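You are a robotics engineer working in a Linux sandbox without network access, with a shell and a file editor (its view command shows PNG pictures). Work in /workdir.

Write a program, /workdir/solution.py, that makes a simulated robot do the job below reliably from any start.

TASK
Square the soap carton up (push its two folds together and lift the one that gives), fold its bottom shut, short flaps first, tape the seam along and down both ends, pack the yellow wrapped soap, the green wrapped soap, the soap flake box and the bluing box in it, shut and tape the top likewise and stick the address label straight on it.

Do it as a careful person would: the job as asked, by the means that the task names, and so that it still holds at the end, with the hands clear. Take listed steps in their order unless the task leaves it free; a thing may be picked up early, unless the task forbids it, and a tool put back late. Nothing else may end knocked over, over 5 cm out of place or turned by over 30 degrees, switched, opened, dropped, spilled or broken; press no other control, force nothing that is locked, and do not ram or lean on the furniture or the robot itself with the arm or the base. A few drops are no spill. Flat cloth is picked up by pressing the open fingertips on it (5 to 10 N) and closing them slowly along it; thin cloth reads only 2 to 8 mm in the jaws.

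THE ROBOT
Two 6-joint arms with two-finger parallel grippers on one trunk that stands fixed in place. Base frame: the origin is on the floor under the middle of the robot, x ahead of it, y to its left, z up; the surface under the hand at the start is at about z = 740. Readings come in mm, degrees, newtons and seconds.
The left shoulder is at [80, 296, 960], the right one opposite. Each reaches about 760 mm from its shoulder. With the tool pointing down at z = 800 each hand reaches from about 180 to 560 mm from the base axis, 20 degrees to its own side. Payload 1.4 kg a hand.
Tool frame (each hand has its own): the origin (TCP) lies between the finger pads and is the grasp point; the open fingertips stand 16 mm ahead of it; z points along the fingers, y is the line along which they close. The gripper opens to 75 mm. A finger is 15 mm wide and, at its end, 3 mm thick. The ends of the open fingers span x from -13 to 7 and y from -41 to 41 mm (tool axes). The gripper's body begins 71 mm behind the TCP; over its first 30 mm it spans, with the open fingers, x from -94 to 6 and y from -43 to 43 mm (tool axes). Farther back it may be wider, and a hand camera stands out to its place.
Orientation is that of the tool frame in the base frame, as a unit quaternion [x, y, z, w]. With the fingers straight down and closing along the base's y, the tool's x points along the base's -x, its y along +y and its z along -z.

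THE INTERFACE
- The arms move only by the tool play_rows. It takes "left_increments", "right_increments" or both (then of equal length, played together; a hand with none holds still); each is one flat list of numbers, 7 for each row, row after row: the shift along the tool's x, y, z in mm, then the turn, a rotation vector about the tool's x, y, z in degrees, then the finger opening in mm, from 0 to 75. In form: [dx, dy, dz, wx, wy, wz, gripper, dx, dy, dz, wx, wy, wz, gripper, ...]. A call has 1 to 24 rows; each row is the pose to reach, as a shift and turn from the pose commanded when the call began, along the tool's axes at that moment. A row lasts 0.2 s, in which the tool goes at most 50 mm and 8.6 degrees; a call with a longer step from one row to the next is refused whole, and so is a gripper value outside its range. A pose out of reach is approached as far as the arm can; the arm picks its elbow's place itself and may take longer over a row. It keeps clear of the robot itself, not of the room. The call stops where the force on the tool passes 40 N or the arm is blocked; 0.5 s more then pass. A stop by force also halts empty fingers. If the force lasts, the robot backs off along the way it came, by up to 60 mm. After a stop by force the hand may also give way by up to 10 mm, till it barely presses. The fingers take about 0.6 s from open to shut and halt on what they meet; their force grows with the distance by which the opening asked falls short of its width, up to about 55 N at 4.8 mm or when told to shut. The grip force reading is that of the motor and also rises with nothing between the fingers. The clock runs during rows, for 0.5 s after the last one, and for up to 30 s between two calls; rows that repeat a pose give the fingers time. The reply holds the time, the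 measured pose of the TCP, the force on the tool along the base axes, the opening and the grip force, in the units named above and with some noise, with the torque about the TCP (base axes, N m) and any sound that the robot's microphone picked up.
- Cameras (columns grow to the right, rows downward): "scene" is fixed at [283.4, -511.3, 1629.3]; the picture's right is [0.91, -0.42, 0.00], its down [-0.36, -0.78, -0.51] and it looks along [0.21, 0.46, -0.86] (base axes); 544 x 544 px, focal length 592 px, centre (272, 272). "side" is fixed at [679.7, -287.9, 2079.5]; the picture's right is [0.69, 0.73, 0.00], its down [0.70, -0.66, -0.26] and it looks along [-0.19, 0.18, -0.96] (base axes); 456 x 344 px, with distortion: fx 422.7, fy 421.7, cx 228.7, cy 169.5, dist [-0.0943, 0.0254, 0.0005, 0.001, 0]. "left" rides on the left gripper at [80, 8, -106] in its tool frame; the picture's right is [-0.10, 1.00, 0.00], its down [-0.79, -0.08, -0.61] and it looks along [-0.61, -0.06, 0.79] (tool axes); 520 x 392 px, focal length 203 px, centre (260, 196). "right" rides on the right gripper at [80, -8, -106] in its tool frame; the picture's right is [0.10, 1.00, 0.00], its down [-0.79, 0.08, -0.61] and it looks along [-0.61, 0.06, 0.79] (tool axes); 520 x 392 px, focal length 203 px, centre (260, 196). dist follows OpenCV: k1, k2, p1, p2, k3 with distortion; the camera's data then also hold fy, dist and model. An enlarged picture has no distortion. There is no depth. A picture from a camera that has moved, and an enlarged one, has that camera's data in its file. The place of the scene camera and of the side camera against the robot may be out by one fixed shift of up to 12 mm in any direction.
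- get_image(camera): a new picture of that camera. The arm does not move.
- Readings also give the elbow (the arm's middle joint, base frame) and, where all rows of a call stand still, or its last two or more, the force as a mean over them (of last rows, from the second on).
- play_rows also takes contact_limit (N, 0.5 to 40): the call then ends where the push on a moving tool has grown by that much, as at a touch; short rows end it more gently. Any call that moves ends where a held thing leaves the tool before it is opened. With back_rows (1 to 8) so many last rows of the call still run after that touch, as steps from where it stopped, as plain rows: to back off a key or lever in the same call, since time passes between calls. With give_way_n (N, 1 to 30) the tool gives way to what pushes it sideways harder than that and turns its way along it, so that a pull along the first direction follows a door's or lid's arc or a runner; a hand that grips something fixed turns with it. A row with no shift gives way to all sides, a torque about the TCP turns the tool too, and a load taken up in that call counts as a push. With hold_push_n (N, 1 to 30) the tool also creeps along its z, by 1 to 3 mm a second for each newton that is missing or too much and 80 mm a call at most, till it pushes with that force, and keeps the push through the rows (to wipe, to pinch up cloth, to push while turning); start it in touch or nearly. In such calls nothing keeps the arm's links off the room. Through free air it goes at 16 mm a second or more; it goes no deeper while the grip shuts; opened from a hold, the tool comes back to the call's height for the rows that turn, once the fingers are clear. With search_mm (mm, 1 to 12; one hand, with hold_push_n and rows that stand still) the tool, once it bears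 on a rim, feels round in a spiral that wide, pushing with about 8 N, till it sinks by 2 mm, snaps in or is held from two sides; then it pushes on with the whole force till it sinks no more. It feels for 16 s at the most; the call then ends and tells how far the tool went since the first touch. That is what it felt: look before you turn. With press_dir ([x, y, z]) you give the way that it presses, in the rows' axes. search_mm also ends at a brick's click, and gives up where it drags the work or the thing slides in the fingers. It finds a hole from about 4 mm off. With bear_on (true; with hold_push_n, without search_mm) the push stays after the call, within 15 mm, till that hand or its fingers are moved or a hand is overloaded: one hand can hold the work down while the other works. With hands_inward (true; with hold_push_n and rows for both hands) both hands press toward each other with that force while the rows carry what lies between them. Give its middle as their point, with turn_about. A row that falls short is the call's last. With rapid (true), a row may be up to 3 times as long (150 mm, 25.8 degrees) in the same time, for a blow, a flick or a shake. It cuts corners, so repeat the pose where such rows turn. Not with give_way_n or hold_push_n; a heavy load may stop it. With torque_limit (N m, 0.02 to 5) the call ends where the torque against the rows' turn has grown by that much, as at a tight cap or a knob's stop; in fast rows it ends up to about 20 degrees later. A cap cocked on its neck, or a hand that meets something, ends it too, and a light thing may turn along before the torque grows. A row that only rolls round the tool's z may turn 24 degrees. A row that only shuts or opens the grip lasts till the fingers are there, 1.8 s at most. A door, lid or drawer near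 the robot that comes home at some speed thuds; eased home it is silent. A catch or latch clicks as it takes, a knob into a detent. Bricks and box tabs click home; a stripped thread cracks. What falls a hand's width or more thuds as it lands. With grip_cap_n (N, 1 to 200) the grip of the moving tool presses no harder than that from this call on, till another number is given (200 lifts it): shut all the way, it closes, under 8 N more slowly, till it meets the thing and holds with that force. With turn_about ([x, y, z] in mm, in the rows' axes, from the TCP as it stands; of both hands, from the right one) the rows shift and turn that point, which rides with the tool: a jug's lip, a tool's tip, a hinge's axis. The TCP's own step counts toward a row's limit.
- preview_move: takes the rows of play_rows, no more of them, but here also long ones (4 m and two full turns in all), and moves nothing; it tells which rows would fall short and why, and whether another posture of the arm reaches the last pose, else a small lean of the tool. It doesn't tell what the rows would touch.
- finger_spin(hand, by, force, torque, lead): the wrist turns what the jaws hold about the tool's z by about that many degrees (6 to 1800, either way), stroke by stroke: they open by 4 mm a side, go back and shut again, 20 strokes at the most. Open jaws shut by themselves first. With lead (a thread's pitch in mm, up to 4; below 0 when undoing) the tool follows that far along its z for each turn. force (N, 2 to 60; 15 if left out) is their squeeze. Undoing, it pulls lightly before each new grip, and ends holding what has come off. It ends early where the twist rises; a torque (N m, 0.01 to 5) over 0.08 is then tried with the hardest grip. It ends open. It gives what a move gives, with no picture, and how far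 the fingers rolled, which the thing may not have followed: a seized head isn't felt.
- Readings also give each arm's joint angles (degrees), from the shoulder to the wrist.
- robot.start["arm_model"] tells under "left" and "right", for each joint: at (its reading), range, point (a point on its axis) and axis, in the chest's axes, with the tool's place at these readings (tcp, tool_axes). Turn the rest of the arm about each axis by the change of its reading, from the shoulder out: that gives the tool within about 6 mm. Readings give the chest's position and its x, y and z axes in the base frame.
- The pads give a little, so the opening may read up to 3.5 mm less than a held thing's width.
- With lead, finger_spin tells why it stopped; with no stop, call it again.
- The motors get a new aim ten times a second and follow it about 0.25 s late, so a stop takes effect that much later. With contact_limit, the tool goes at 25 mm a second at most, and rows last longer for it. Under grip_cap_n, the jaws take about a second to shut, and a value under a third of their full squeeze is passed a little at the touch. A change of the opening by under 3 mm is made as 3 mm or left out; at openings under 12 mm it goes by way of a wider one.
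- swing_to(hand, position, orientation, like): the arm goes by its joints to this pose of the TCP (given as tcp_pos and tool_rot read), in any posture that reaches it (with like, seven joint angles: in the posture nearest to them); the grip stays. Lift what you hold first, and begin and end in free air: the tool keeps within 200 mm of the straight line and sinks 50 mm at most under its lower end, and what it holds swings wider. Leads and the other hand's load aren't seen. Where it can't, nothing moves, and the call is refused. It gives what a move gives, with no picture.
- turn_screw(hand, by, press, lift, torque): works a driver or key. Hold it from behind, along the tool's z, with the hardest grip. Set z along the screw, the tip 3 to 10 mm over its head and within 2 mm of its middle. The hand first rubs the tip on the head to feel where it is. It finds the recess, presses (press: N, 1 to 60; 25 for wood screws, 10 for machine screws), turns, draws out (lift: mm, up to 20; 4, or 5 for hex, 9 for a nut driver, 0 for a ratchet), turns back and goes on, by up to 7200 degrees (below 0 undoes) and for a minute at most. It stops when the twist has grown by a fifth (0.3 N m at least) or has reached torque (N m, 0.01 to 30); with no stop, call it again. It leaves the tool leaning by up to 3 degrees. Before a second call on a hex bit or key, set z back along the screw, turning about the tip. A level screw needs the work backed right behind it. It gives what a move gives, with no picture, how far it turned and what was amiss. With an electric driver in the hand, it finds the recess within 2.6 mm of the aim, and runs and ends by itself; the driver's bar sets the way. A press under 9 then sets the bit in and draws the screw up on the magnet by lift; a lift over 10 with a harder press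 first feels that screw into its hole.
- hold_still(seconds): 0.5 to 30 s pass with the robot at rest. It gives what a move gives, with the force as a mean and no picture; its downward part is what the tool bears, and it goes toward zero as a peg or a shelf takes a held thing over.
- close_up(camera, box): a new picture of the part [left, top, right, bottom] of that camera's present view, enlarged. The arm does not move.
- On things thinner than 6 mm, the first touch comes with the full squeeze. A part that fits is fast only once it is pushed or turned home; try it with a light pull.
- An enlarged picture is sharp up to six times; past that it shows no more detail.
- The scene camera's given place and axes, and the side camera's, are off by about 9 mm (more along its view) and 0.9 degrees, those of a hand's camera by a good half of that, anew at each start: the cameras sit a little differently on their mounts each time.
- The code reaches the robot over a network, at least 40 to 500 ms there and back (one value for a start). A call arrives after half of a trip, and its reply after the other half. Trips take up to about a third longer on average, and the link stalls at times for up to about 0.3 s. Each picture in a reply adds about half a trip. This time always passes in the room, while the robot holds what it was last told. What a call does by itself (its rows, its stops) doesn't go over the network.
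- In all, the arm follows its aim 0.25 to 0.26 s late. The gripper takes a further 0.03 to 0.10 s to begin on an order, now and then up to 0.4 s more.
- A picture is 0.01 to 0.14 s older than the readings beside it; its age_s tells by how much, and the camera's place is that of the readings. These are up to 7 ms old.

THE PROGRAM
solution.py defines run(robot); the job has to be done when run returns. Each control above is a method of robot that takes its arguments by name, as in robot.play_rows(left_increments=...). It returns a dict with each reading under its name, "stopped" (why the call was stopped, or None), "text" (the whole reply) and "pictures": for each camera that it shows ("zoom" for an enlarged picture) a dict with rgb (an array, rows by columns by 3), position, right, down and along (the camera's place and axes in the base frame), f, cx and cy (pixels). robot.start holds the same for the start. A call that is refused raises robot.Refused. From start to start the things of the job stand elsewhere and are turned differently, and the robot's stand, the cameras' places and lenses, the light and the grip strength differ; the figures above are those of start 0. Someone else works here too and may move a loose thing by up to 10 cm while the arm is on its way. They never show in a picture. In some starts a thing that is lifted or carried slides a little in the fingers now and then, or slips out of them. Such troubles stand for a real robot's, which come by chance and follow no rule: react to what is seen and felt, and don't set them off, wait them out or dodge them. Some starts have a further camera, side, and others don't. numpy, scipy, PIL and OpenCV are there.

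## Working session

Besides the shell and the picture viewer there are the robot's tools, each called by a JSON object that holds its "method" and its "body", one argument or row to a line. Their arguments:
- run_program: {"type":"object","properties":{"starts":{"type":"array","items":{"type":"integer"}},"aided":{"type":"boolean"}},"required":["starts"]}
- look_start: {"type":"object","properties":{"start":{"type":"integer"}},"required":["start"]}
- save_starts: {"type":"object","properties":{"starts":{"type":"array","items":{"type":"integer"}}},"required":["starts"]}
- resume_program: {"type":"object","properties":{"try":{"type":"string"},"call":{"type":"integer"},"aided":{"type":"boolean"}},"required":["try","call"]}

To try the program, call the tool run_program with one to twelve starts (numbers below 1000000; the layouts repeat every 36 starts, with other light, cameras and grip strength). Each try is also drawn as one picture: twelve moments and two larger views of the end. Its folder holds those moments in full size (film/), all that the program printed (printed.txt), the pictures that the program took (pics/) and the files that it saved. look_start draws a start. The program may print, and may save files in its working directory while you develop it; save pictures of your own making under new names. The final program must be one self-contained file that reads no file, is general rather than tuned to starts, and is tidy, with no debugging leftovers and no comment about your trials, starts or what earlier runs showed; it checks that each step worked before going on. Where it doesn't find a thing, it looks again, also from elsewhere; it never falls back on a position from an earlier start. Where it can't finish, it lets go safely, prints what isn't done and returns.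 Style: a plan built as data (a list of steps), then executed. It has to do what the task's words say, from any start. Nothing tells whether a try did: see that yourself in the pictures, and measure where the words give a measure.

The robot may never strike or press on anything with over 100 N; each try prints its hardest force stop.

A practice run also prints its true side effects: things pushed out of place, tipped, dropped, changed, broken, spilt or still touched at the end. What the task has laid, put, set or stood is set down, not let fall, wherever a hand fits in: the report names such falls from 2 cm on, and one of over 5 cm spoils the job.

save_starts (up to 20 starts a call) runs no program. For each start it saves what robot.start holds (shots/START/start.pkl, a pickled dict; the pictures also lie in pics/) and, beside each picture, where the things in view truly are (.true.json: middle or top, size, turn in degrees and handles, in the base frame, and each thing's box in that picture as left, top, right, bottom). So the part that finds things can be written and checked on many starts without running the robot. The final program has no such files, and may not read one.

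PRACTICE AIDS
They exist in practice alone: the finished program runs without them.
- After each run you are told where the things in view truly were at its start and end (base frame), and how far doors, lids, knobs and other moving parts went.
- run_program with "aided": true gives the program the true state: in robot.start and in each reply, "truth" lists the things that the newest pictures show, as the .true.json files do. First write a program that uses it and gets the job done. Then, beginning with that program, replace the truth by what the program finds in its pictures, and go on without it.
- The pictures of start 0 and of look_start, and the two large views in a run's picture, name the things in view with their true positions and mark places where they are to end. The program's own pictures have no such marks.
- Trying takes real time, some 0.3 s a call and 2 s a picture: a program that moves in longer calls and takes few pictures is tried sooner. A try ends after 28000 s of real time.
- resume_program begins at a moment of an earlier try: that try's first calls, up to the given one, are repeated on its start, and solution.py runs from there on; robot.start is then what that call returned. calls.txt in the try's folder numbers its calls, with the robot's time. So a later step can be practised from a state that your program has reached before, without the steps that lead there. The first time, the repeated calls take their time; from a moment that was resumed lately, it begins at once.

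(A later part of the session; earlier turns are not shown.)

```bash
cd /workdir && cat src/h_see.py src/i_things.py
```

```text
# ---------------------------------------------------------------- fitting models to pictures

# Ranges of log(red / green), log(blue / green) and the brightest channel.
COLOURS = {"yellow": ((-0.08, 0.31), (-3, -0.62), (80, 256)), "orange": ((0.33, 0.75), (-3, -0.52), (45, 256)),
           "green": ((-0.8, -0.14), (-1.2, -0.2), (40, 256)), "blue": ((-1.5, -0.08), (0.24, 2), (45, 256)),
           "pink": ((0.13, 0.52), (-0.03, 0.3), (95, 256)), "red": ((0.55, 2), (-0.5, 0.1), (75, 256)),
           "wood": ((0.1, 0.42), (-0.62, -0.17), (45, 256)), "white": ((-0.13, 0.1), (-0.1, 0.16), (125, 256)),
           "dark": ((-0.35, 0.15), (-0.15, 0.4), (0, 105))}
WOOD = vec(0.21, 0, -0.33)
DIRECTIONS = 12


def chroma(rgb):
    logs = np.log(rgb.astype(np.float32) + 8)
    return logs - logs[..., 1:2]


def coloured(rgb, cast, colour):
    tint = chroma(rgb) - cast
    values = (tint[..., 0], tint[..., 2], rgb.max(-1))
    return np.all([(v > low) & (v < high) for v, (low, high) in zip(values, COLOURS[colour])], 0).astype(np.float32)


def hidden(eye, points, blocks):
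    """Which points lie behind one of the blocks."""
    places, axes, sizes = (np.array(v) for v in zip(*[(b.pose.p, b.pose.R, b.size) for b in blocks]))
    start, ray = (points - places[:, None]) @ axes, (eye - points) @ axes + 1e-9
    half = np.sign(ray) * (sizes[:, None] / 2 - 0.7)
    enter, leave = ((-half - start) / ray).max(2), ((half - start) / ray).min(2)
    return ((leave > np.maximum(enter, 0)) & (enter < 1)).any(0)


def mosaic(views, colour, grid, screens=(), other=False):
    """For each point of a level grid, the share of the views of it that show this (or an other) colour there."""
    seen = [v.sees(grid) for v in views]
    if screens:
        seen = [s & ~hidden(v.pose.p, grid.reshape(-1, 3), screens).reshape(s.shape) for v, s in zip(views, seen)]
    shown = [s * np.abs(other - v.sample(coloured(v.rgb, v.cast, colour), grid)) for v, s in zip(views, seen)]
    return (np.sum(shown, 0) / (np.sum(seen, 0) + 0.3)).astype(np.float32)


class Model:
    """What a thing looks like, in its own frame: blocks, points on edges and spots of colour."""

    def __init__(self, blocks, spacing, outlined=None):
        self.blocks, self.spacing, self.marks = blocks, spacing, np.zeros((0, 8))
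        for block in blocks if outlined is None else outlined:
            corners = block.corners()
            for i in range(8):
                for j in {i | 1, i | 2, i | 4} - {i}:
                    self.add_line(corners[i], corners[j])

    def add(self, marks):
        """Each mark is a place, the run of its edge, the number of its colour (-1 on an edge) and a weight."""
        self.marks = np.vstack([self.marks, marks])

    def add_line(self, a, b):
        count = int(round(np.linalg.norm(b - a) / self.spacing))
        if count:
            run = unit(b - a)
            self.add([(*p, *run, -1, 1) for p in a + (b - a) * (np.arange(count)[:, None] + 0.5) / count])

    def add_circle(self, centre, radius):
        self.add([(*(centre + radius * vec(cos(a), sin(a), 0)), -sin(a), cos(a), 0, -1, 1)
                  for a in np.arange(0, 360, math.degrees(self.spacing / radius))])

    def add_spots(self, colour, weight, xs, ys, zs):
        self.add([(x, y, z, 1, 0, 0, list(COLOURS).index(colour), weight) for x in xs for y in ys for z in zs])


class Clues:
    """Edges by direction, and colours, in the part of a view that shows the space around a place."""

    def __init__(self, view, place, radius, screens):
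        self.view, self.screens, self.maps = view, list(screens), {}
        self.scale = view.f / max(math.dist(place, view.pose.p), 100)
        pixels = view.project(Block(Pose(place), [2 * radius] * 3).corners())
        size = np.array(view.rgb.shape[1::-1])
        self.low = np.clip(pixels.min(0), 0, size - 8).astype(int)
        high = np.clip(pixels.max(0) if pixels.min() > -9999 else size, self.low + 8, size).astype(int)
        part = np.s_[self.low[1]:high[1], self.low[0]:high[0]]
        self.rgb, self.free = view.rgb[part], view.free[part].astype(np.float32)
        smooth = cv2.GaussianBlur(np.log(self.rgb.astype(np.float32) + 15), (0, 0), max(0.6, 0.9 * self.scale))
        channels = smooth @ np.float32([[0.33, 1.5, -0.7], [0.34, -1.5, -0.7], [0.33, 0, 1.4]]) * max(1, 1.4 * self.scale)
        gx, gy = (cv2.Sobel(channels, cv2.CV_32F, *d, scale=1 / 8) for d in ((1, 0), (0, 1)))
        xx, xy, yy = (gx * gx).sum(2), (gx * gy).sum(2), (gy * gy).sum(2)
        across = [np.sqrt(np.abs(xx * sin(a) ** 2 - 2 * xy * sin(a) * cos(a) + yy * cos(a) ** 2))
                  for a in np.arange(DIRECTIONS) * 180 / DIRECTIONS]
        excess = [np.maximum(g - 2 * across[k - DIRECTIONS // 2], 0) for k, g in enumerate(across)]
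        self.edges = [np.sqrt(np.minimum(e / 0.12, 2)) * e / (e + 0.008) * self.free for e in excess]

    def blurred(self, image, mm):
        sigma = max(mm * self.scale, 0.5)
        return cv2.GaussianBlur(image, (0, 0), sigma) if sigma < 3 else cv2.stackBlur(image, (int(2.4 * sigma) * 2 + 1,) * 2)

    def map(self, channel, blur):
        if (channel, blur) not in self.maps:
            if channel < DIRECTIONS:
                edges = self.edges[channel]
                image = (self.blurred(edges, blur) - self.blurred(edges, 4 * blur + 4)) * (1 + blur / 2)
            else:
                image = self.blurred(coloured(self.rgb, self.view.cast, list(COLOURS)[channel - DIRECTIONS]), blur)
            self.maps[channel, blur] = image * self.free
        return self.maps[channel, blur]

    def scores(self, model, pose, shifts, blur):
        """The summed clues under the visible marks for each shift of the pose, and how much was in view."""
        marks = model.marks[~hidden(pose.inv()(self.view.pose.p), model.marks[:, :3], model.blocks)]
        points = pose(marks[:, :3])
        if self.screens:
            shown = ~hidden(self.view.pose.p, points, self.screens)
            marks, points = marks[shown], points[shown]
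        if not len(marks):
            return np.zeros(len(shifts)), 0.0
        run = self.view.project(points + marks[:, 3:6] @ pose.R.T) - self.view.project(points)
        direction = np.round(np.arctan2(run[:, 1], run[:, 0]) / np.pi * DIRECTIONS) % DIRECTIONS
        channels = np.where(marks[:, 6] < 0, direction, DIRECTIONS + marks[:, 6]).astype(int)
        weights = marks[:, 7] * np.where(marks[:, 6] < 0, np.minimum(1, np.linalg.norm(run, axis=1) / self.scale), 1)
        weights *= min(1.0, self.scale) ** 0.5
        pixels = (self.view.project(points[:, None] + shifts) - self.low).astype(np.float32).clip(-1e4, 1e4)
        total = np.zeros(len(shifts))
        for channel in set(channels):
            part = pixels[channels == channel]
            total += weights[channels == channel] @ cv2.remap(self.map(channel, blur), part, None, cv2.INTER_LINEAR)
        return total, np.maximum(weights, 0) @ self.view.sees(points[None])[0]


class Sight:
    """Several views of the space around a place, in which to fit a model."""

    def __init__(self, views, place, radius, screens=()):
        around = place + level_grid(*[np.linspace(-0.6, 0.6, 7) * radius] * 2, 0)
        worth = [v.sees(around).mean() * (v.f / math.dist(place, v.pose.p)) ** 0.5 for v in views]
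        self.clues = [Clues(views[i], place, radius, screens) for i in np.argsort(worth)[-5:] if worth[i] > 0]

    def scores(self, model, pose, shifts, blur):
        return sum((c.scores(model, pose, shifts, blur)[0] for c in self.clues), np.zeros(len(shifts)))

    def match(self, model, pose, blur=1.2):
        """How well the model fits at this pose: from about 0 by chance to about 1."""
        parts = [c.scores(model, pose, np.zeros((1, 3)), blur) for c in self.clues]
        return sum(p[0][0] for p in parts) / (sum(p[1] for p in parts) + 0.12 * len(model.marks))

    def best_near(self, model, pose, reach, swing, step, count=1):
        """The best distinct poses on a grid of level shifts and turns about the upright."""
        radius = np.linalg.norm((model.marks[:, :3] @ pose.R.T)[:, :2], axis=1).mean()
        offsets = step * np.arange(-int(reach / step), int(reach / step) + 1.0)
        shifts = level_grid(offsets, offsets, 0).reshape(-1, 3)
        yaws = np.linspace(-swing, swing, 2 * math.ceil(math.radians(swing) * radius / step) + 1)
        scores = np.array([self.scores(model, Pose(pose.p, rz(a) @ pose.R), shifts, max(1.2, 0.7 * step)) for a in yaws])
        found = []
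        for _ in range(count):
            i, j = np.unravel_index(scores.argmax(), scores.shape)
            found.append(Pose(pose.p + shifts[j], rz(yaws[i]) @ pose.R))
            scores[np.ix_(np.abs(yaws - yaws[i]) < math.degrees(2.5 * step / radius),
                          np.linalg.norm(shifts - shifts[j], axis=1) < 2.5 * step)] = -np.inf
        return found

    def fit(self, model, guess, reach, swing):
        """The pose within reach (mm) and swing (degrees) of a guess at which the model fits best."""
        radius = np.linalg.norm((model.marks[:, :3] @ guess.R.T)[:, :2], axis=1).mean()
        poses = self.best_near(model, guess, reach, swing, 8, 3) if reach > 8 else [guess]
        poses = [self.best_near(model, p, 9, math.degrees(6 / radius), 3)[0] for p in poses]
        pose = max(poses, key=lambda p: self.scores(model, p, np.zeros((1, 3)), 2.1)[0])
        return self.best_near(model, pose, 3, math.degrees(2.4 / radius), 0.75)[0]

# ---------------------------------------------------------------- the things of the job

GOODS = {"yellow wrapped soap": ("yellow", vec(95, 44, 38)), "green wrapped soap": ("green", vec(95, 44, 38)),
         "soap flake box": ("pink", vec(100, 52, 38)), "bluing box": ("blue", vec(70, 46, 32))}
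LABEL, LABEL_LEVEL, FEEDER = vec(114, 76, 0), TABLE + 75, Block(Pose((25.5, 0, -37.5)), (118, 120, 75))
GUN_LEVEL = TABLE + 29


def good_model(colour, size):
    model, (x, y, z) = Model([Block(Pose(), size)], 9), size / 2
    model.add_spots(colour, 1.5, (5 - x, x - 5), (-0.6 * y, 0, 0.6 * y), [z])
    model.add_spots(colour, 1.5, (-x, x), (-0.5 * y, 0.5 * y), (-0.3 * z, 0.4 * z))
    model.add_spots(colour, 1.5, (5 - x, x - 5), (-y, y), (-0.3 * z, 0.4 * z))
    model.add_spots(colour, -1.5, (-x - 8, x + 8), (-0.6 * y, 0.6 * y), [-z])
    model.add_spots(colour, -1.5, (5 - x, x - 5), (-y - 8, y + 8), [-z])
    model.add_spots(colour, -1.0, [0], (-0.6 * y, 0, 0.6 * y), [z])
    return model


def label_model():
    """Its x runs from the end that juts out toward the feeder."""
    sheet = Block(Pose((0, 0, 0.2)), LABEL)
    model = Model([Block(Pose((30, 0, -37.5)), (106, 117, 75)), sheet], 12)
    model.add_spots("white", 1.0, np.linspace(-50, 50, 8), (-33, 33), [0.2])
    model.add_spots("dark", 1.0, np.linspace(-15, 75, 7), (-49, 49), [0.2])
    model.add_spots("dark", 1.0, [71], np.linspace(-35, 35, 5), [0.2])
    return model


def gun_model():
    """Its origin is the middle of the roll."""
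    handle = Block(Pose(vec(-232, HANDLE_Y, 2.5) - ROLL), (129, 20, 27))
    model = Model([handle] + [Block(Pose(R=rz(a)), (92, 53, 48)) for a in (0, 60, 120)], 10, [handle])
    for centre, radius in ((25 * UP, 54), (25 * UP, 37.5), (25 * UP - ROLL, ROLLER)):
        model.add_circle(centre, radius)
    model.add_spots("red", 1.5, np.linspace(-183, -70, 9), [HANDLE_Y - ROLL[1]], [16])
    model.add_spots("red", 1.0, np.linspace(-183, -70, 5), HANDLE_Y - ROLL[1] + vec(-10, 10), [2])
    model.add_spots("red", 1.0, (-20, 0, 20), (-20, 0, 20), [26])
    model.add_spots("dark", 1.5, -ROLL[0] + vec(-4, 4), -ROLL[1] + vec(-4, 4), [25])
    for a in range(0, 360, 30):
        model.add_spots("orange", 1.0, [46 * cos(a)], [46 * sin(a)], [25])
    return model


def wall_frames(wall):
    """For each wall, its middle with x pointing out of it; wall is the angle between near and left wall."""
    across, normal = vec(85 * sin(wall) + BOARD / 2, -85 * cos(wall), 0), vec(cos(wall), sin(wall), 0)
    side = vec(0, 120, 0) + BOARD / 2 * normal
    return {"far": Pose(across), "near": Pose(-across, rz(180)),
            "left": Pose(side, rz(wall)), "right": Pose(-side, rz(wall + 180))}


def flap_block(wall, flap, angle, end=1):
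    hinge, width = (LONG_HINGE, 233) if FLAPS[flap][0] else (SHORT_HINGE, 163)
    frame = wall_frames(wall)[flap] @ Pose((0, 0, end * hinge), ry(-end * angle))
    return Block(frame @ Pose((0, 0, end * FLAP / 2)), (BOARD, width, FLAP))


OPEN, SHUT = dict.fromkeys(FLAPS, 0.0), dict.fromkeys(FLAPS, 90.0)


class Carton:
    """The carton's frame, the angle between its walls and the angles of its upper and lower flaps."""

    def __init__(self, pose, wall=90.0, upper=OPEN, lower=OPEN):
        self.pose, self.wall, self.upper, self.lower = pose, wall, dict(upper), dict(lower)

    def panels(self):
        walls = [Block(frame, (BOARD, 240, 2 * LONG_HINGE) if FLAPS[f][0] else (BOARD, 170, 2 * SHORT_HINGE))
                 for f, frame in wall_frames(self.wall).items()]
        return walls + [flap_block(self.wall, f, angles[f], end)
                        for end, angles in ((1, self.upper), (-1, self.lower)) for f in FLAPS]

    def blocks(self):
        return [panel.moved(self.pose) for panel in self.panels()]

    def model(self):
        return Model(self.panels(), 24)

    def flap_model(self, flap, angle):
        """The carton with one upper flap set to an angle, and only that flap outlined."""
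        panels = Carton(self.pose, self.wall, {**self.upper, flap: angle}, self.lower).panels()
        return Model(panels, 12, [flap_block(self.wall, flap, angle)])

    def front(self):
        """While it lies on its front wall: the middle of that wall on the table, x toward the top flaps."""
        return self.pose @ lying(Pose(), self.wall).inv()


def lying(front, wall):
    """The carton's frame as it lies on its front wall, whose middle is given on the table."""
    return front @ Pose((0, -85 * cos(wall), BOARD + 85 * sin(wall)), ry(-90))


def standing(x, y, yaw, upright):
    """The carton's frame as it stands on its shut bottom, or else upside down on its open top flaps."""
    return Pose((x, y, TABLE + LONG_HINGE + (BOARD / 2 if upright else FLAP)), rz(yaw))


class Table:
    """The table top: its near and left edges, and what stands along its back, from views of it."""

    def __init__(self, views):
        grid = level_grid(np.arange(120, 900, 5.0), np.arange(-760, 620, 5.0), TABLE)
        xs, ys = grid[:, 0, 0], grid[0, :, 1]
        wood = mosaic(views, "wood", grid)
        across = np.median(wood[:, (ys > -560) & (ys < 200)], axis=1)
        self.near = xs[np.cumsum(across - 0.4)[xs < 450].argmin()] + 2.5
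        along = np.percentile(wood[(xs > self.near + 10) & (xs < self.near + 330)], 70, axis=0)
        self.left = ys[np.cumsum(along - 0.4).argmax()] + 2.5

    def holds(self, points, margin=0.0):
        x, y = points[..., 0], points[..., 1]
        return (x > self.near + margin) & (x < self.near + 600) & (y < self.left - margin) & (y > self.left - 1200)

    def grid(self, z, start=-10, step=5.0):
        return level_grid(self.near + np.arange(start, 580, step), self.left + np.arange(-1200, 0, step), z)

    def clutter(self, views, known):
        """Tall blocks for whatever stands at the back of the table and is none of the known blocks."""
        grid = self.grid(TABLE, 400, 8.0)
        taken = mosaic(views, "wood", grid, [Block(b.pose, b.size + 20) for b in known], True) > 0.6
        spots = grid[cv2.erode(taken.astype(np.uint8), np.ones((3, 3))) > 0]
        spots = spots[clearances(np.column_stack([spots, 0 * spots[:, 0]]), known) > 35]
        blocks = []
        for y in np.arange(self.left - 40, self.left - 1200, -80):
            front = np.min(spots[np.abs(spots[:, 1] - y) < 50, 0] - 8, initial=self.near + 560)
            blocks.append(Block(Pose((front + 150, y, TABLE + 170)), (300, 80, 340)))
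        return blocks


def peaks(image, grid, size, count):
    """The places of the highest peaks of a mosaic, smoothed over about this size."""
    cells = size / np.linalg.norm(grid[0, 1] - grid[0, 0])
    image, found = cv2.GaussianBlur(image, (0, 0), cells / 3), []
    for _ in range(count):
        column, row = cv2.minMaxLoc(image)[3]
        if not found or image[row, column] > 0.3 * found[0][0]:
            found.append((image[row, column], grid[row, column]))
        cv2.circle(image, (column, row), int(1.2 * cells), 0, -1)
    return [place for _, place in found]


def best_fit(views, model, guesses, size, reach, swing, screens=()):
    """The best pose near any of the guesses, and how well it matches."""
    fits = []
    for guess in guesses:
        sight = Sight(views, guess.p, size / 2 + reach + 15, screens)
        pose = sight.fit(model, guess, reach, swing)
        fits.append((pose, sight.match(model, pose)))
    return max(fits, key=lambda fit: fit[1])


def find_good(views, table, name):
    """The block of one of the goods, lying flat or else on its side, and how well it matches."""
    colour, (length, width, height) = GOODS[name]
    grid, fits = table.grid(TABLE + height), []
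    places = peaks(mosaic(views, colour, grid), grid, 90, 2)
    for size in (vec(length, width, height), vec(length, height, width)):
        guesses = [Pose((*p[:2], TABLE + size[2] / 2)) for p in places]
        pose, match = best_fit(views, good_model(colour, size), guesses, 110, 40, 90)
        fits.append((Block(pose, size), match))
        if match > 0.6:
            break
    return max(fits, key=lambda fit: fit[1])


def find_label(views, table):
    grid = table.grid(LABEL_LEVEL)
    likely = mosaic(views, "white", grid) * cv2.GaussianBlur(mosaic(views, "dark", grid), (0, 0), 8)
    return best_fit(views, label_model(), [Pose(p) for p in peaks(likely, grid, 90, 2)], 200, 40, 60)


def find_gun(views, table):
    grid = table.grid(GUN_LEVEL + 25)
    likely = mosaic(views, "red", grid) * cv2.GaussianBlur(mosaic(views, "orange", grid), (0, 0), 7)
    pose, match = best_fit(views, gun_model(), [Pose(p - 25 * UP) for p in peaks(likely, grid, 70, 2)], 380, 40, 90)
    return pose @ Pose(-ROLL), match


def find_flat(views, table):
    middle = lying(Pose((table.near + 210, table.left - 540, TABLE)), 2)
    return best_fit(views, Carton(middle, 2).model(), [middle], 500, 150, 36)
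```

```bash
cd /workdir && cat src/k_goods.py; for s in 0 1 2 3; do echo "== $s"; cut -c1-260 runs/059_start$s/log.txt | tail -32; done
```

```text
# ---------------------------------------------------------------- moving and packing the goods

EASY, FEASIBLE = 6.0, 13.0
SLOTS = dict(zip(GOODS, (34, -34, 34, -34)))


def good_grasp(size, along, pitch=0.0):
    return Pose((along, 0, 23 - size[2] / 2), ry(pitch) @ rx(180))


def tipped(good, lean):
    """The pose of one of the goods as it is tipped onto a long edge."""
    return (good.pose @ Pose(R=rx(lean))).shifted(good.size[1] / 2 * abs(sin(lean)) * UP)


def grasp_stances(hand, good, grasp, lean=0.0):
    """At one of the goods and just clear of it."""
    core, pose = Block(good.pose, good.size - (0, 20, 0)), tipped(good, lean) @ grasp
    return [Stance({hand: p}, [core], {hand: round(good.size[1] + 22)}) for p in (pose, pose.backed(80))]


def slot_of(job, name):
    """Where it is to lie in the carton: two side by side and two on these, clear of the left flap's swing."""
    size, box = job.goods[name].size, job.carton.pose
    place = vec(SLOTS[name], -22, size[2] / 2 - LONG_HINGE + 1.5 * BOARD)
    for below in [good for other, good in job.packed.items() if SLOTS[other] == SLOTS[name]]:
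        place[2] += below.size[2]
    return Block(box @ Pose(place, rz(90)), size)


def over_flaps(good):
    """How far above its place it clears the open flaps."""
    return TABLE + 2 * LONG_HINGE + FLAP + 20 - (good.pose.p[2] - good.size[2] / 2)


def slot_stances(job, name, grasp, lean):
    slot = slot_of(job, name)
    walls, pose = carton_blocks(job.carton.pose, job.carton.upper, solid=False), tipped(slot, lean) @ grasp
    return [Stance({"right": pose.shifted(share * over_flaps(slot) * UP)}, walls, {"right": round(slot.size[1] + 8)})
            for share in (0, 0.3, 1)]


class PickPlan:
    """How a hand takes one of the goods: which way round, where, and leaning how far there and in the carton."""

    def __init__(self, job, name, hand, to_pack=False):
        plans = []
        for good in (Block(job.goods[name].pose @ Pose(R=rz(a)), job.goods[name].size) for a in (0, 180)):
            def stances(x):
                grasp = good_grasp(good.size, *x[:2])
                for stance in grasp_stances(hand, good, grasp, x[2]):
                    stance.others = job.carton.blocks()
                    yield stance
                if to_pack:
                    yield from slot_stances(job, name, grasp, x[3])

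            usual = (8 + 4 * to_pack, 4 * to_pack, 0, -SLOTS[name] / 5)
            x, left = tune(stances, usual, (6, 14, 4, 5), job.obstacles(name, "carton"))
            plans.append((left + np.abs(x[1:3]) @ (0.03, 0.15), good, x))
        self.strain, self.good, x = min(plans, key=lambda plan: plan[0])
        self.grasp, self.lean, self.packing_lean = good_grasp(self.good.size, *x[:2]), *x[2:]
        log('   plan', name[:6], hand, x, round(self.strain, 1))  # DEV


def pick(job, name, hand, to_pack=False):
    rig, colour = job.rig, GOODS[name][0]
    for _ in range(4):
        plan = PickPlan(job, name, hand, to_pack)
        good, grasp = plan.good, plan.grasp
        if plan.strain > FEASIBLE + 5:
            raise Trouble(f"no way to take hold of the {name}")
        job.travel({hand: (tipped(good, plan.lean) @ grasp).backed(80)}, {hand: round(good.size[1] + 22)}, rest=2)
        pose = see_close(job, good_model(colour, good.size), good.pose, 110, hand)
        job.goods[name] = Block(pose, good.size) if pose else search(job, functools.partial(find_good, name=name), name)
        if pose and np.dot(pose.gap(good.pose), (1, 1)) < 18:
            break
    else:
        raise Trouble(f"the {name} does not stay in place")
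    pose = tipped(job.goods[name], plan.lean)
    close_in(rig, hand, pose @ grasp, 40)
    rig.set_grip(hand, 0, rest=6, grip_cap_n=25)
    if not -6 < rig.opening(hand) - good.size[1] < 4:
        raise Trouble(f"the fingers missed the {name}")
    length, width, height = good.size
    balls = np.array([(x, 0, 0, max(width, height) / 2 + 2) for x in np.linspace(-1, 1, 4) * (length / 2 - 16)])
    job.take_up(hand, name, Pose(pose.inv()(rig.pose(hand).p) * (1, 0, 1), grasp.R), balls)
    rig.go(hand, rig.aim[hand].shifted(28 * UP), step=15)
    return plan


def close_in(rig, hand, pose, distance):
    """Brings the fingers exactly to a pose, along their own direction from this far back."""
    rig.go(hand, pose.backed(distance), step=25, rest=1)
    rig.settle(hand, pose.backed(distance))
    lag = rig.aim[hand].p - rig.pose(hand).p
    rig.go(hand, pose.shifted(lag * (1, 1, 0)), step=14, rest=1)
    rig.settle(hand, pose, tries=2)


def put(job, hand, place, height, wide, lean=0.0):
    """Sets down what the hand holds, from this high above its place, and withdraws the same way."""
    rig, (name, grasp) = job.rig, job.holding[hand]
    pose, near = tipped(place, lean) @ grasp, min(height, 48)
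    job.travel({hand: pose.shifted(height * UP)}, step=36, rest=1)
    rig.go(hand, pose.shifted(near * UP), step=25, rest=1)
    rig.settle(hand, pose.shifted(near * UP), tries=2)
    lag = rig.aim[hand].p - rig.pose(hand).p
    rig.go(hand, pose.shifted(lag * (1, 1, 0) - 2 * UP), step=12, rest=2)
    st(rig, 'put')  # DEV
    if rig.pose(hand).p[2] > pose.p[2] + 18:
        rig.go(hand, pose.shifted(height * UP), step=25)
        raise Trouble(f"something is in the way of the {name}")
    rig.set_grip(hand, round(place.size[1] + wide), rest=3, grip_cap_n=200, may_stop=True)
    job.let_be(hand, place)
    rig.go(hand, rig.aim[hand].shifted(50 * UP), step=15)
    rig.go(hand, pose.shifted(max(height, 75) * UP), step=30, rest=1)


def hand_over_spot(job):
    return vec(max(job.table.near + 62, 310), job.work.p[1] + 255, TABLE)


def free_spot(job, name, grasp, for_right):
    """The free place on the table nearest to the hand-over spot where the left hand can set the good down:
    one from which the right hand can pack it, or else one outside the working zone. None if there is none."""
    size, obstacles = job.goods[name].size, job.obstacles(name)
    grid = job.table.grid(TABLE + size[2] / 2, 30, 15.0).reshape(-1, 3)
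    grid = grid[np.argsort(np.linalg.norm(grid - hand_over_spot(job), axis=1))[:150 if for_right else 1500]]
    blocks = obstacles + ([] if for_right else [Block(b.pose, b.size - 26) for b in job.zone])
    grid = grid[clearances(np.column_stack([grid, np.full(len(grid), size[1] / 2)]), blocks) > 28]
    best = (EASY if for_right else FEASIBLE), None
    for place in grid[:400]:
        for yaw in range(0, 360, 20):
            good = Block(Pose(place, rz(yaw)), size)
            if job.rig.room("left", good.pose @ grasp) < 3:
                continue
            if clearances(good.dots(), blocks).min() < 28 or not job.table.holds(good.corners(), 12).all():
                continue
            strained = worst(grasp_stances("left", good, grasp), obstacles)
            if for_right and strained < best[0]:
                turned = [Block(good.pose @ Pose(R=rz(a)), size) for a in (0, 180)]
                strained = max(strained, min(worst(grasp_stances("right", g, good_grasp(size, 12, 6)), obstacles) for g in turned))
            best = min(best, (strained, good), key=lambda option: option[0])
        if best[0] < 2:
            break
    return best[1]


def shift_good(job, name, for_right):
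    pick(job, name, "left")
    spot = free_spot(job, name, job.holding["left"][1], for_right)
    if not spot:
        raise Trouble(f"no free place for the {name}")
    put(job, "left", spot, 28, 22)


def hand_over(job, name):
    """The left hand brings it within the right hand's reach, and first clears a place for that if need be."""
    others = sorted(set(job.goods) - {name}, key=lambda other: -math.dist(job.goods[other].pose.p, hand_over_spot(job)))
    while others and not free_spot(job, name, PickPlan(job, name, "left").grasp, True):
        shift_good(job, others.pop(), False)
    shift_good(job, name, True)


def pack(job, name):
    """The right hand lays it in the carton."""
    if PickPlan(job, name, "right", True).strain > EASY + 2:
        hand_over(job, name)
    see_carton(job)
    lean = pick(job, name, "right", True).packing_lean
    slot = slot_of(job, name)
    put(job, "right", slot, over_flaps(slot), 9, lean)
    if not see_close(job, good_model(GOODS[name][0], slot.size), slot.pose, 110, "right"):
        raise Trouble(f"the {name} is not to be seen in the carton")
    job.packed[name] = job.goods.pop(name)
== 0
  square l t=135 p [383.8  23.1 758.4] err [-6.8 12.6 -9.5] [3.  1.4 0.4] F [-3.1  4.7  0.1] op 0.0 room 61
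  square r t=135 p [ 414.1 -240.6  919. ] err [ 3.5 -9.9 13.1] [-2.5 -2.3 -0.6] F [ 1.1 -1.4  6. ] op 0.0 room 34
  walls [(np.float64(0.28), np.float64(88.0))]
  v0158_carton m=0.21 slr [ 401.1 -105.9  828.4] 7.4 moved 1 0.3  err [ 0.4 -4.7 -0.1] -0.6 TRUE [ 400.7 -101.2  828.5] yaw 8.0 top [99 14  0] walls 85.7 {}
DONE 3 square the carton up call 72 t=165.9 real 191 cpu 46
--- 4 turn it bottom up
  pinch left [ 52.   36.7 -18. ] 0.0
  pinch right [ 56.3  53.4 -17.9] 0.0
  v0168_carton m=0.28 slr [ 400.4 -106.7  828.4] 7.7 moved 1 0.3  err [-0.4 -5.5 -0.1] -0.4 TRUE [ 400.7 -101.2  828.5] yaw 8.0 top [99 14  0] walls 85.7 {}
  carry l t=180 p [413.1  14.1 975.4] err [ 0.3 -1.1 -0.2] [ 0.  -0.3 -0.1] F [-3.9  1.1 -0.7] op 0.0 room 49
  carry r t=180 p [ 436.9 -220.9  963.3] err [ 0.3 -0.5 -0.2] [-0.5  0.  -0.5] F [-3.2  0.7 -0.8] op 0.0 room 35
    carry TRUE [415.9 -73.  826.8] yaw 9.7 top [99 17  0] walls 77.8 {}
  carry l t=185 p [336.1 -90.3 986.5] err [ 0.1 -0.2 -0.1] [-0.2  0.  -0.2] F [-1.6  3.2 -0.6] op 0.0 room 24
  carry r t=185 p [ 468.7 -282.9  971.7] err [ 0.3 -1.8  1.2] [-0.2 -0.2 -0.2] F [-2.   1.9 -0.1] op 0.0 room 4
    carry TRUE [415.9 -73.  826.8] yaw 9.7 top [99 17  0] walls 77.8 {}
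  carry l t=188 p [335.1 -90.  945. ] err [-1.5  1.2 -1.1] [ 0.5  0.4 -0.1] F [-0.3  0.1  1.8] op 0.0 room 24
  carry r t=188 p [ 468.2 -282.9  927.3] err [ 0.3 -1.9 -0.2] [-0.2 -0.5 -0.1] F [-0.8  0.1  1.7] op 0.0 room 12
    carry TRUE [415.9 -73.  826.8] yaw 9.7 top [99 17  0] walls 77.8 {}
  v0196_carton m=0.04 slr [ 395.5 -215.   876.5] 21.0 moved 46 14.0  err [ -20.2 -144.    49. ] 11.3 TRUE [415.7 -71.  827.5] yaw 9.7 top [99 17  0] walls 79.3 {}
  v0196_carton m=0.08 slr [ 357.5 -108.2  876.5] 10.0 moved 90 25.0  err [-58.2 -37.2  49. ] 0.2 TRUE [415.7 -71.  827.5] yaw 9.7 top [99 17  0] walls 79.3 {}
  v0202_carton m=0.05 slr [ 394.8 -215.   876.5] 20.7 moved 46 14.3  err [ -20.9 -144.    49. ] 11.0 TRUE [415.7 -71.  827.5] yaw 9.7 top [99 17  0] walls 79.3 {}
  v0202_carton m=0.04 slr [ 533.8 -290.   876.5] 0.1 moved 163 34.9  err [ 118.1 -219.    49. ] -9.7 TRUE [415.7 -71.  827.5] yaw 9.7 top [99 17  0] walls 79.3 {}
TROUBLE turn it bottom up the carton is not to be seen as it should stand [('turn_bottom_up', 1862), ('bring_to_work', 1887), ('see_carton', 1374)]
   l t=210 p [ 334.6   41.  1009.1] err [-0.4  1.  -0.9] [0.1 0.1 0.2] F [ 0.8 -1.1 -0.1] op 0.0 room 37
   r t=210 p [ 308.4 -332.8 1014.4] err [-0.8 -0.7 -2.6] [ 0.2  0.3 -0.2] F [ 2.3 -1.1  0.5] op 0.0 room 6
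  v0215_carton m=0.05 slr [ 395.5 -213.5  876.5] 20.7 moved 45 14.3  err [ -20.2 -142.5   49. ] 11.0 TRUE [415.7 -71.  827.5] yaw 9.7 top [99 17  0] walls 79.3 {}
  v0215_carton m=0.08 slr [ 356.8 -106.   876.5] 11.1 moved 92 23.9  err [-58.9 -35.   49. ] 1.3 TRUE [415.7 -71.  827.5] yaw 9.7 top [99 17  0] walls 79.3 {}
  v0222_carton m=0.05 slr [ 396.2 -213.5  876.5] 20.7 moved 44 14.3  err [ -19.4 -142.5   49. ] 11.0 TRUE [415.7 -71.  827.5] yaw 9.7 top [99 17  0] walls 79.3 {}
  v0222_carton m=0.05 slr [ 526.2 -285.5  876.5] -0.7 moved 155 35.7  err [ 110.6 -214.5   49. ] -10.5 TRUE [415.7 -71.  827.5] yaw 9.7 top [99 17  0] walls 79.3 {}
TROUBLE turn it bottom up the carton is not to be seen as it should stand [('turn_bottom_up', 1862), ('bring_to_work', 1887), ('see_carton', 1374)]
   l t=230 p [ 334.5   39.9 1010.5] err [-0.5 -0.1  0.5] [-0.  -0.3 -0.2] F [-0.4  0.5 -0.9] op 0.0 room 37
   r t=230 p [ 309.3 -332.5 1016.5] err [ 0.1 -0.4 -0.5] [-0.1 -0.1 -0.2] F [ 0.3 -1.6 -1.1] op 0.0 room 6
== 1
--- 0 find the things
calibrated {'left': 1174, 'right': 1225, 'scene': 185} 0.20409731486674212
  table 237.5 347.5 carton [ 438.6 -157.8  740. ] 5.0 gun [ 572.8 -631.6  769. ] 5 label [623.2  64.  815. ] {'yello': [370.0, 194.0], 'green': [595.0, 199.0], 'soap ': [424.0, 42.0], 'bluin': [524.0, 46.0]}
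  frame [-6.7 -0.5  0. ] -0.80 resid [0.5 0.9 0.6 0.6 1.  0.3 1.3]
DONE 0 find the things call 20 t=61.9 real 91 cpu 31
--- 1 make room
places [ 398. -166.  740.] 8.0 route 2 work [ 418. -175.  740.] cost 2.6 1.8
   plan soap f left [ 8.   0.   0.  -6.8] 0.0
   plan soap f left [ 8.   0.   0.  -6.8] 0.0
  v0071_thing m=0.92 sl [423.5  41.  759. ] moved 2 0.0 soap flake box err [ 0.6 -1.6  0. ] -0.5 tilt 0
  put l t=92 p [466.2 158.1 760.9] err [-2.1  0.2  0.4] [-0.3  0.3 -0. ] F [-0.9 -0.6  2.1] op 51.1 room 21
  put r t=92 p [ 316.  -385.   993.8] err [-1.5 -1.3 -2.5] [ 0.   0.4 -0.3] F [2.2 0.3 0.8] op 75.0 room 17
DONE 1 make room call 37 t=99.0 real 119 cpu 34
--- 2 draw the flat carton near
  drag left [-91.6   9.1   2.9  -1.8  16.2] 74.0
  drag right [-10.   0.   0.  -8.   0.] 0.0
TROUBLE draw the flat carton near out of reach for the left hand [('draw_near', 1718), ('approach', 1389), ('travel', 1296), ('travel', 806)]
   l t=99 p [466.5 158.9 835.7] err [ 0.2 -0.1 -1.8] [-0.2  0.2  0. ] F [ 0.2 -0.4 -1.3] op 74.1 room 21
   r t=99 p [ 315.8 -385.2  993.8] err [-1.7 -1.5 -2.5] [ 0.   0.4 -0.3] F [2.4 0.  1. ] op 75.0 room 17
  drag left [-91.6   9.1   2.9  -1.8  16.2] 74.0
  drag right [-10.   0.   0.  -8.   0.] 0.0
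TROUBLE draw the flat carton near out of reach for the left hand [('draw_near', 1718), ('approach', 1389), ('travel', 1296), ('travel', 806)]
   l t=108 p [ 335.7  -26.7 1007.7] err [ 0.7  0.7 -2.3] [0.3 0.3 0.2] F [ 2.4 -1.4  1.3] op 74.1 room 58
   r t=108 p [ 309.  -399.2 1005.2] err [-1.4  0.2 -0.4] [0.1 0.4 0. ] F [ 2.9 -1.1  1.9] op 75.0 room 12
== 2
--- 0 find the things
calibrated {'left': 1317, 'right': 1331, 'scene': 184} 0.21107350846171818
TROUBLE find the things the yellow wrapped soap is not to be seen [('survey', 1331), ('sure', 1311)]
   l t=24 p [344.5  97.3 996. ] err [ 0.7 -0.6  0.6] [-0.3  0.  -0. ] F [-3.6  2.6 -1.5] op 74.9 room 10
   r t=24 p [349.  -95.8 992.7] err [0.2 0.6 0.2] [-0.1 -0.2 -0.1] F [-2.4 -0.8 -2.2] op 74.9 room 10
calibrated {'left': 1224, 'right': 1316, 'scene': 199} 0.21480766120031616
TROUBLE find the things the yellow wrapped soap is not to be seen [('survey', 1331), ('sure', 1311)]
   l t=66 p [357.8  91.7 990.8] err [ 0.6 -0.3 -1.2] [ 0.3 -0.2  0.1] F [-2.3  0.3 -0.8] op 74.9 room 12
   r t=66 p [356.5 -94.  993.2] err [ 0.2 -0.3  0.7] [0.2 0.1 0.1] F [-2.9 -1.7 -1.7] op 74.9 room 13
== 3
  v0102_thing m=0.85 sl [452.5 -30.  759. ] moved 2 0.7 soap flake box err [ 2.6 -0.8  0. ] 1.1 tilt 0
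  put l t=129 p [511.7 217.8 763.6] err [-0.9  1.3  1.3] [0.2 0.2 0.1] F [0.4 0.3 2.1] op 51.2 room 32
  put r t=129 p [ 316.  -384.1  995.5] err [-1.5 -0.4 -0.8] [ 0.1  0.3 -0. ] F [1.8 0.  0.6] op 74.9 room 19
DONE 1 make room call 51 t=135.6 real 150 cpu 39
--- 2 draw the flat carton near
  drag left [-43.6 128.  -33.1 -21.1  32. ] 20.6
  drag right [-10.   0.   0.  -8.   0.] 0.0
  v0141_carton m=0.29 slr [ 398.2 -310.7  746.5] -3.0 moved 1 0.2  err [-1.3 -3.4 -0.5] -0.2 TRUE [ 399.6 -307.3  747. ] yaw -2.8 top [100  -5   0] walls 2.0 {}
  dragged l t=149 p [ 321.8 -124.8  769.7] err [ 31.  -13.4  32.7] [-3.3 -7.3 -0. ] F [ 2.8 -1.4  6.1] op 0.0 room 11
  dragged r t=149 p [ 378.  -389.9  767.3] err [21.1 -8.9 11.8] [-1.5 -4.5 -0.3] F [ 3.8 -2.5  6.4] op 0.0 room 51
  v0151_carton m=0.29 slr [ 383.2 -299.5  746.5] 4.0 moved 7 0.0  err [-0.7 -3.  -0.6] -0.0 TRUE [ 383.9 -296.4  747.1] yaw 4.0 top [100   7   0] walls 2.0 {}
DONE 2 draw the flat carton near call 62 t=156.3 real 169 cpu 42
--- 3 square the carton up
  v0160_carton m=0.20 slr [ 383.2 -301.   746.5] 2.8 moved 2 1.2  err [-0.6 -4.5 -0.5] -1.3 TRUE [ 383.8 -296.5  747. ] yaw 4.0 top [100   7   0] walls 2.0 {}
  square l t=179 p [ 379.1 -100.6  760.1] err [ 3.4 26.4 -9. ] [5.  1.8 1.2] F [-2.3  9.9  3.7] op 0.0 room 47
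  square r t=179 p [ 386.6 -381.2  918.2] err [ -0.1 -14.8  10.7] [-3.7 -0.1  0.4] F [-2.8 -3.4  4.1] op 0.0 room 31
  walls [(np.float64(0.08), np.float64(88.0)), (np.float64(0.08), np.float64(76.0)), (np.float64(0.08), np.float64(100.0)), (np.float64(0.11), np.float64(2.0)), (np.float64(0.14), np.float64(29.0)), (np.float64(0.11), np.float64(45.0)), (np.float64(0.1), np.fl
  v0203_carton m=0.12 slr [ 376.1 -273.4  784.7] 8.0 moved 0 0.0  err [ -5.  -20.7  15.7] -0.1 TRUE [ 381.1 -252.7  769. ] yaw 8.1 top [99 14  0] walls 17.2 {}
  v0203_carton m=0.12 slr [ 376.1 -273.4  784.7] 8.0 moved 0 0.0  err [ -5.  -20.7  15.7] -0.1 TRUE [ 381.1 -252.7  769. ] yaw 8.1 top [99 14  0] walls 17.2 {}
  v0221_carton m=0.10 slr [ 376.1 -272.6  784.7] 8.0 moved 1 0.0  err [ -5.  -19.9  15.7] -0.1 TRUE [ 381.1 -252.7  769. ] yaw 8.1 top [99 14  0] walls 17.2 {}
  v0221_carton m=0.10 slr [ 269.1 -283.6  784.7] -2.1 moved 107 10.1  err [-112.   -30.9   15.7] -10.1 TRUE [ 381.1 -252.7  769. ] yaw 8.1 top [99 14  0] walls 17.2 {}
TROUBLE square the carton up the carton is not to be seen as it should stand [('square_up', 1795), ('see_carton', 1374)]
   l t=228 p [ 338.4  -58.9 1009.7] err [ 3.4 -0.5 -0.3] [ 0.1 -0.2 -0.2] F [-3.1  3.1 -1.6] op 0.0 room 57
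   r t=228 p [ 293.  -387.8  992.3] err [1.1 0.4 0.3] [-0.2 -0.1  0.4] F [-1.4  1.7 -1.5] op 0.0 room 15
  walls [(np.float64(0.07), np.float64(97.0)), (np.float64(0.06), np.float64(75.0)), (np.float64(0.06), np.float64(100.0)), (np.float64(0.13), np.float64(2.0)), (np.float64(0.15), np.float64(25.0)), (np.float64(0.08), np.float64(45.0)), (np.float64(0.07), np.f
  v0249_carton m=0.09 slr [ 369.8 -213.8  779.4] 8.2 moved 27 0.0  err [-11.4  38.9  10.4] 0.1 TRUE [ 381.1 -252.7  769. ] yaw 8.1 top [99 14  0] walls 17.2 {}
  v0249_carton m=0.13 slr [ 378.8 -270.3  779.4] 7.7 moved 31 0.5  err [ -2.4 -17.6  10.4] -0.3 TRUE [ 381.1 -252.7  769. ] yaw 8.1 top [99 14  0] walls 17.2 {}
  v0258_carton m=0.11 slr [ 372.8 -240.   779.4] 8.5 moved 0 0.2  err [-8.4 12.6 10.4] 0.4 TRUE [ 381.1 -252.7  769. ] yaw 8.1 top [99 14  0] walls 17.2 {}
  v0258_carton m=0.13 slr [ 377.8 -267.   779.4] 8.0 moved 27 0.2  err [ -3.4 -14.4  10.4] -0.1 TRUE [ 381.1 -252.7  769. ] yaw 8.1 top [99 14  0] walls 17.2 {}
TROUBLE square the carton up the carton is not to be seen as it should stand [('square_up', 1769), ('approach', 1390), ('see_carton', 1374)]
   l t=266 p [ 338.7  -26.  1007.2] err [ 3.7 -0.8 -2.8] [ 0.3  0.2 -0.5] F [ 0.6  0.3 -2.3] op 0.0 room 54
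   r t=266 p [ 292.5 -366.   991.4] err [-1.5  0.4 -1.3] [0.4 0.2 0.2] F [ 1.8 -1.7  1.5] op 0.0 room 15
```

```bash
cd /workdir && export OMP_NUM_THREADS=1 OPENBLAS_NUM_THREADS=1 && cat src/c_calib.py | head -120; ls runs/059_start2 runs/059_start2/pics | head -60
```

```text
# ---------------------------------------------------------------- pictures

class View:
    """A picture with the pose of its camera (axes: right, down, along)."""

    def __init__(self, picture, camera, pose=None):
        self.rgb, self.camera = picture["rgb"], camera
        self.f, self.centre = picture["f"], vec(picture["cx"], picture["cy"])
        axes = np.column_stack([picture[k] for k in ("right", "down", "along")])
        self.told = Pose(picture["position"], Rotation.from_matrix(axes).as_matrix())
        self.pose = pose or self.told
        self.free, self.cast = np.ones(self.rgb.shape[:2], np.uint8), np.zeros(3)

    def project(self, points):
        """Array indices (column, row) of points; those behind the camera land far outside."""
        local = (np.asarray(points, float) - self.pose.p) @ self.pose.R
        depth = local[..., 2:]
        pixels = self.centre - 0.5 + self.f * local[..., :2] / np.maximum(depth, 5)
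        return np.where(depth > 5, pixels, -1e4)

    def rays(self, pixels):
        flat = (np.asarray(pixels, float) + 0.5 - self.centre) / self.f
        return np.concatenate([flat, np.ones_like(flat[..., :1])], -1) @ self.pose.R.T

    def mask_out(self, balls):
        """Marks the pixels in which these balls show as not free."""
        rows, columns = self.free.shape
        rays = self.rays(np.stack(np.meshgrid(np.arange(1.5, columns, 4), np.arange(1.5, rows, 4)), -1))
        offsets = balls[:, :3] - self.pose.p
        far, radius = np.linalg.norm(offsets, axis=1), balls[:, 3] + 6
        tangent = np.where(far > radius + 25, np.sqrt(np.abs(far ** 2 - radius ** 2)), np.inf)
        covered = (rays / np.linalg.norm(rays, axis=2, keepdims=True) @ offsets.T > tangent).any(2)
        covered = cv2.morphologyEx(covered.astype(np.uint8), cv2.MORPH_CLOSE, np.ones((5, 5)))
        self.free = 1 - cv2.resize(covered, (columns, rows), interpolation=cv2.INTER_NEAREST)

    def sample(self, image, points, smooth=cv2.INTER_LINEAR):
        """Values of an image of this view at a two-dimensional array of points."""
        pixels = np.clip(self.project(points), -1e4, 1e4).astype(np.float32)
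        return cv2.remap(image, pixels[..., 0], pixels[..., 1], smooth)

    def sees(self, points):
        return self.sample(self.free, points, cv2.INTER_NEAREST) > 0


def level_grid(xs, ys, z):
    x, y = np.meshgrid(xs, ys, indexing="ij")
    return np.stack([x, y, np.full_like(x, z)], -1)


# ---------------------------------------------------------------- self-calibration

FINGERTIPS = np.array([[7, -39.8, 15.7], [7, 39.8, 15.7]])


def find_fingertips(views):
    """Pixels of both open fingertips: they are the part that is colourless in every view."""
    colour = np.percentile([v.rgb[140:230].astype(np.float32) @ vec(1.5, 0, -1) for v in views], 70, axis=0)
    colour = cv2.resize(colour.astype(np.float32), None, fx=4, fy=4, interpolation=cv2.INTER_CUBIC)
    tips = []
    for first, last in ((170, 245), (275, 350)):
        part = colour[:, 4 * first:4 * last]
        dark = part < (np.percentile(part[-80:], 15) + np.median(part[:80])) / 2
        labels = cv2.connectedComponents(dark.astype(np.uint8))[1]
        rows, columns = np.nonzero(labels == np.bincount(labels[-1][labels[-1] > 0]).argmax())
        top = rows.min()
        tips.append([first + (columns[rows < top + 10].mean() + 0.5) / 4, 140 + top / 4])
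    return np.array(tips) - 0.5


def table_features(view, step=1.5):
    """SIFT features of the view as seen from straight above: pixels, places, descriptors."""
    xs, ys = np.arange(140, 860, step), np.arange(-660, 480, step)
    grid = level_grid(xs, ys, TABLE + 18)
    grey = view.sample(cv2.cvtColor(view.rgb, cv2.COLOR_RGB2GRAY), grid, cv2.INTER_CUBIC)
    sharp = (grid - view.pose.p) @ view.pose.R[:, 2] < 2.8 * view.f
    usable = cv2.erode((view.sees(grid) & sharp).astype(np.uint8), np.ones((11, 11)))
    sift = cv2.SIFT_create(contrastThreshold=0.008, edgeThreshold=12)
    keys = {k.pt: k for k in sift.detect(grey, usable)}.values()
    keys = sorted(keys, key=lambda k: -k.response)[:1100]
    for key in keys:
        key.angle = 0
    keys, looks = sift.compute(grey, keys)
    if len(keys) < 20:
        return None
    cells = np.array([k.pt for k in keys]) - 0.25
    places = grid[0, 0] + step * np.column_stack([cells[:, 1], cells[:, 0], 0 * cells[:, 0]])
    return view.project(places), places, np.sqrt(looks / (looks.sum(1, keepdims=True) + 1e-6))


def match_features(view_a, a, view_b, b):
    """Index pairs of features that look alike, lie near each other and fit one camera motion."""
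    distance = 2 - 2 * a[2] @ b[2].T
    rows = np.arange(len(distance))
    best = distance.argmin(1)
    first, mutual = distance[rows, best], distance.argmin(0)[best] == rows
    distance[rows, best] = 9
    near = np.linalg.norm(a[1] - b[1][best], axis=1) < 140
    rows = rows[mutual & near & (first < 0.7 * distance.min(1)) & (first < 0.28)]
    if len(rows) < 10:
        return []
    flat_a = (a[0][rows] - view_a.centre) / view_a.f
    flat_b = (b[0][best[rows]] - view_b.centre) / view_b.f
    fits = cv2.findEssentialMat(flat_a, flat_b, np.eye(3), cv2.RANSAC, 0.99, 0.006, 200)[1]
    if fits is None or fits.sum() < 10:
        return []
    return [(i, best[i]) for i in rows[fits[:, 0] > 0]]


def feature_tracks(views):
    """Points seen in several views: for each sighting its view, point and pixel; first guesses."""
    found = [table_features(view) for view in views]
    parent = {}

    def root(key):
        while parent.setdefault(key, key) != key:
            key = parent[key]
        return key

    for i, a in enumerate(found):
runs/059_start2:
calls.txt
film
film.png
log.txt
pics
printed.txt
solution.py

runs/059_start2/pics:
000_left.json
000_left.png
000_right.json
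000_right.png
000_scene.json
000_scene.png
000_side.json
000_side.png
002_left.json
002_left.png
003_right.json
003_right.png
006_scene.json
006_scene.png
007_left.json
007_left.png
008_right.json
008_right.png
010_left.json
010_left.png
011_right.json
011_right.png
014_left.json
014_left.png
015_right.json
015_right.png
018_left.json
018_left.png
019_right.json
019_right.png
021_left.json
021_left.png
022_right.json
022_right.png
027_left.json
027_left.png
028_right.json
028_right.png
031_scene.json
031_scene.png
032_left.json
032_left.png
033_right.json
033_right.png
035_left.json
035_left.png
036_right.json
036_right.png
039_left.json
039_left.png
```

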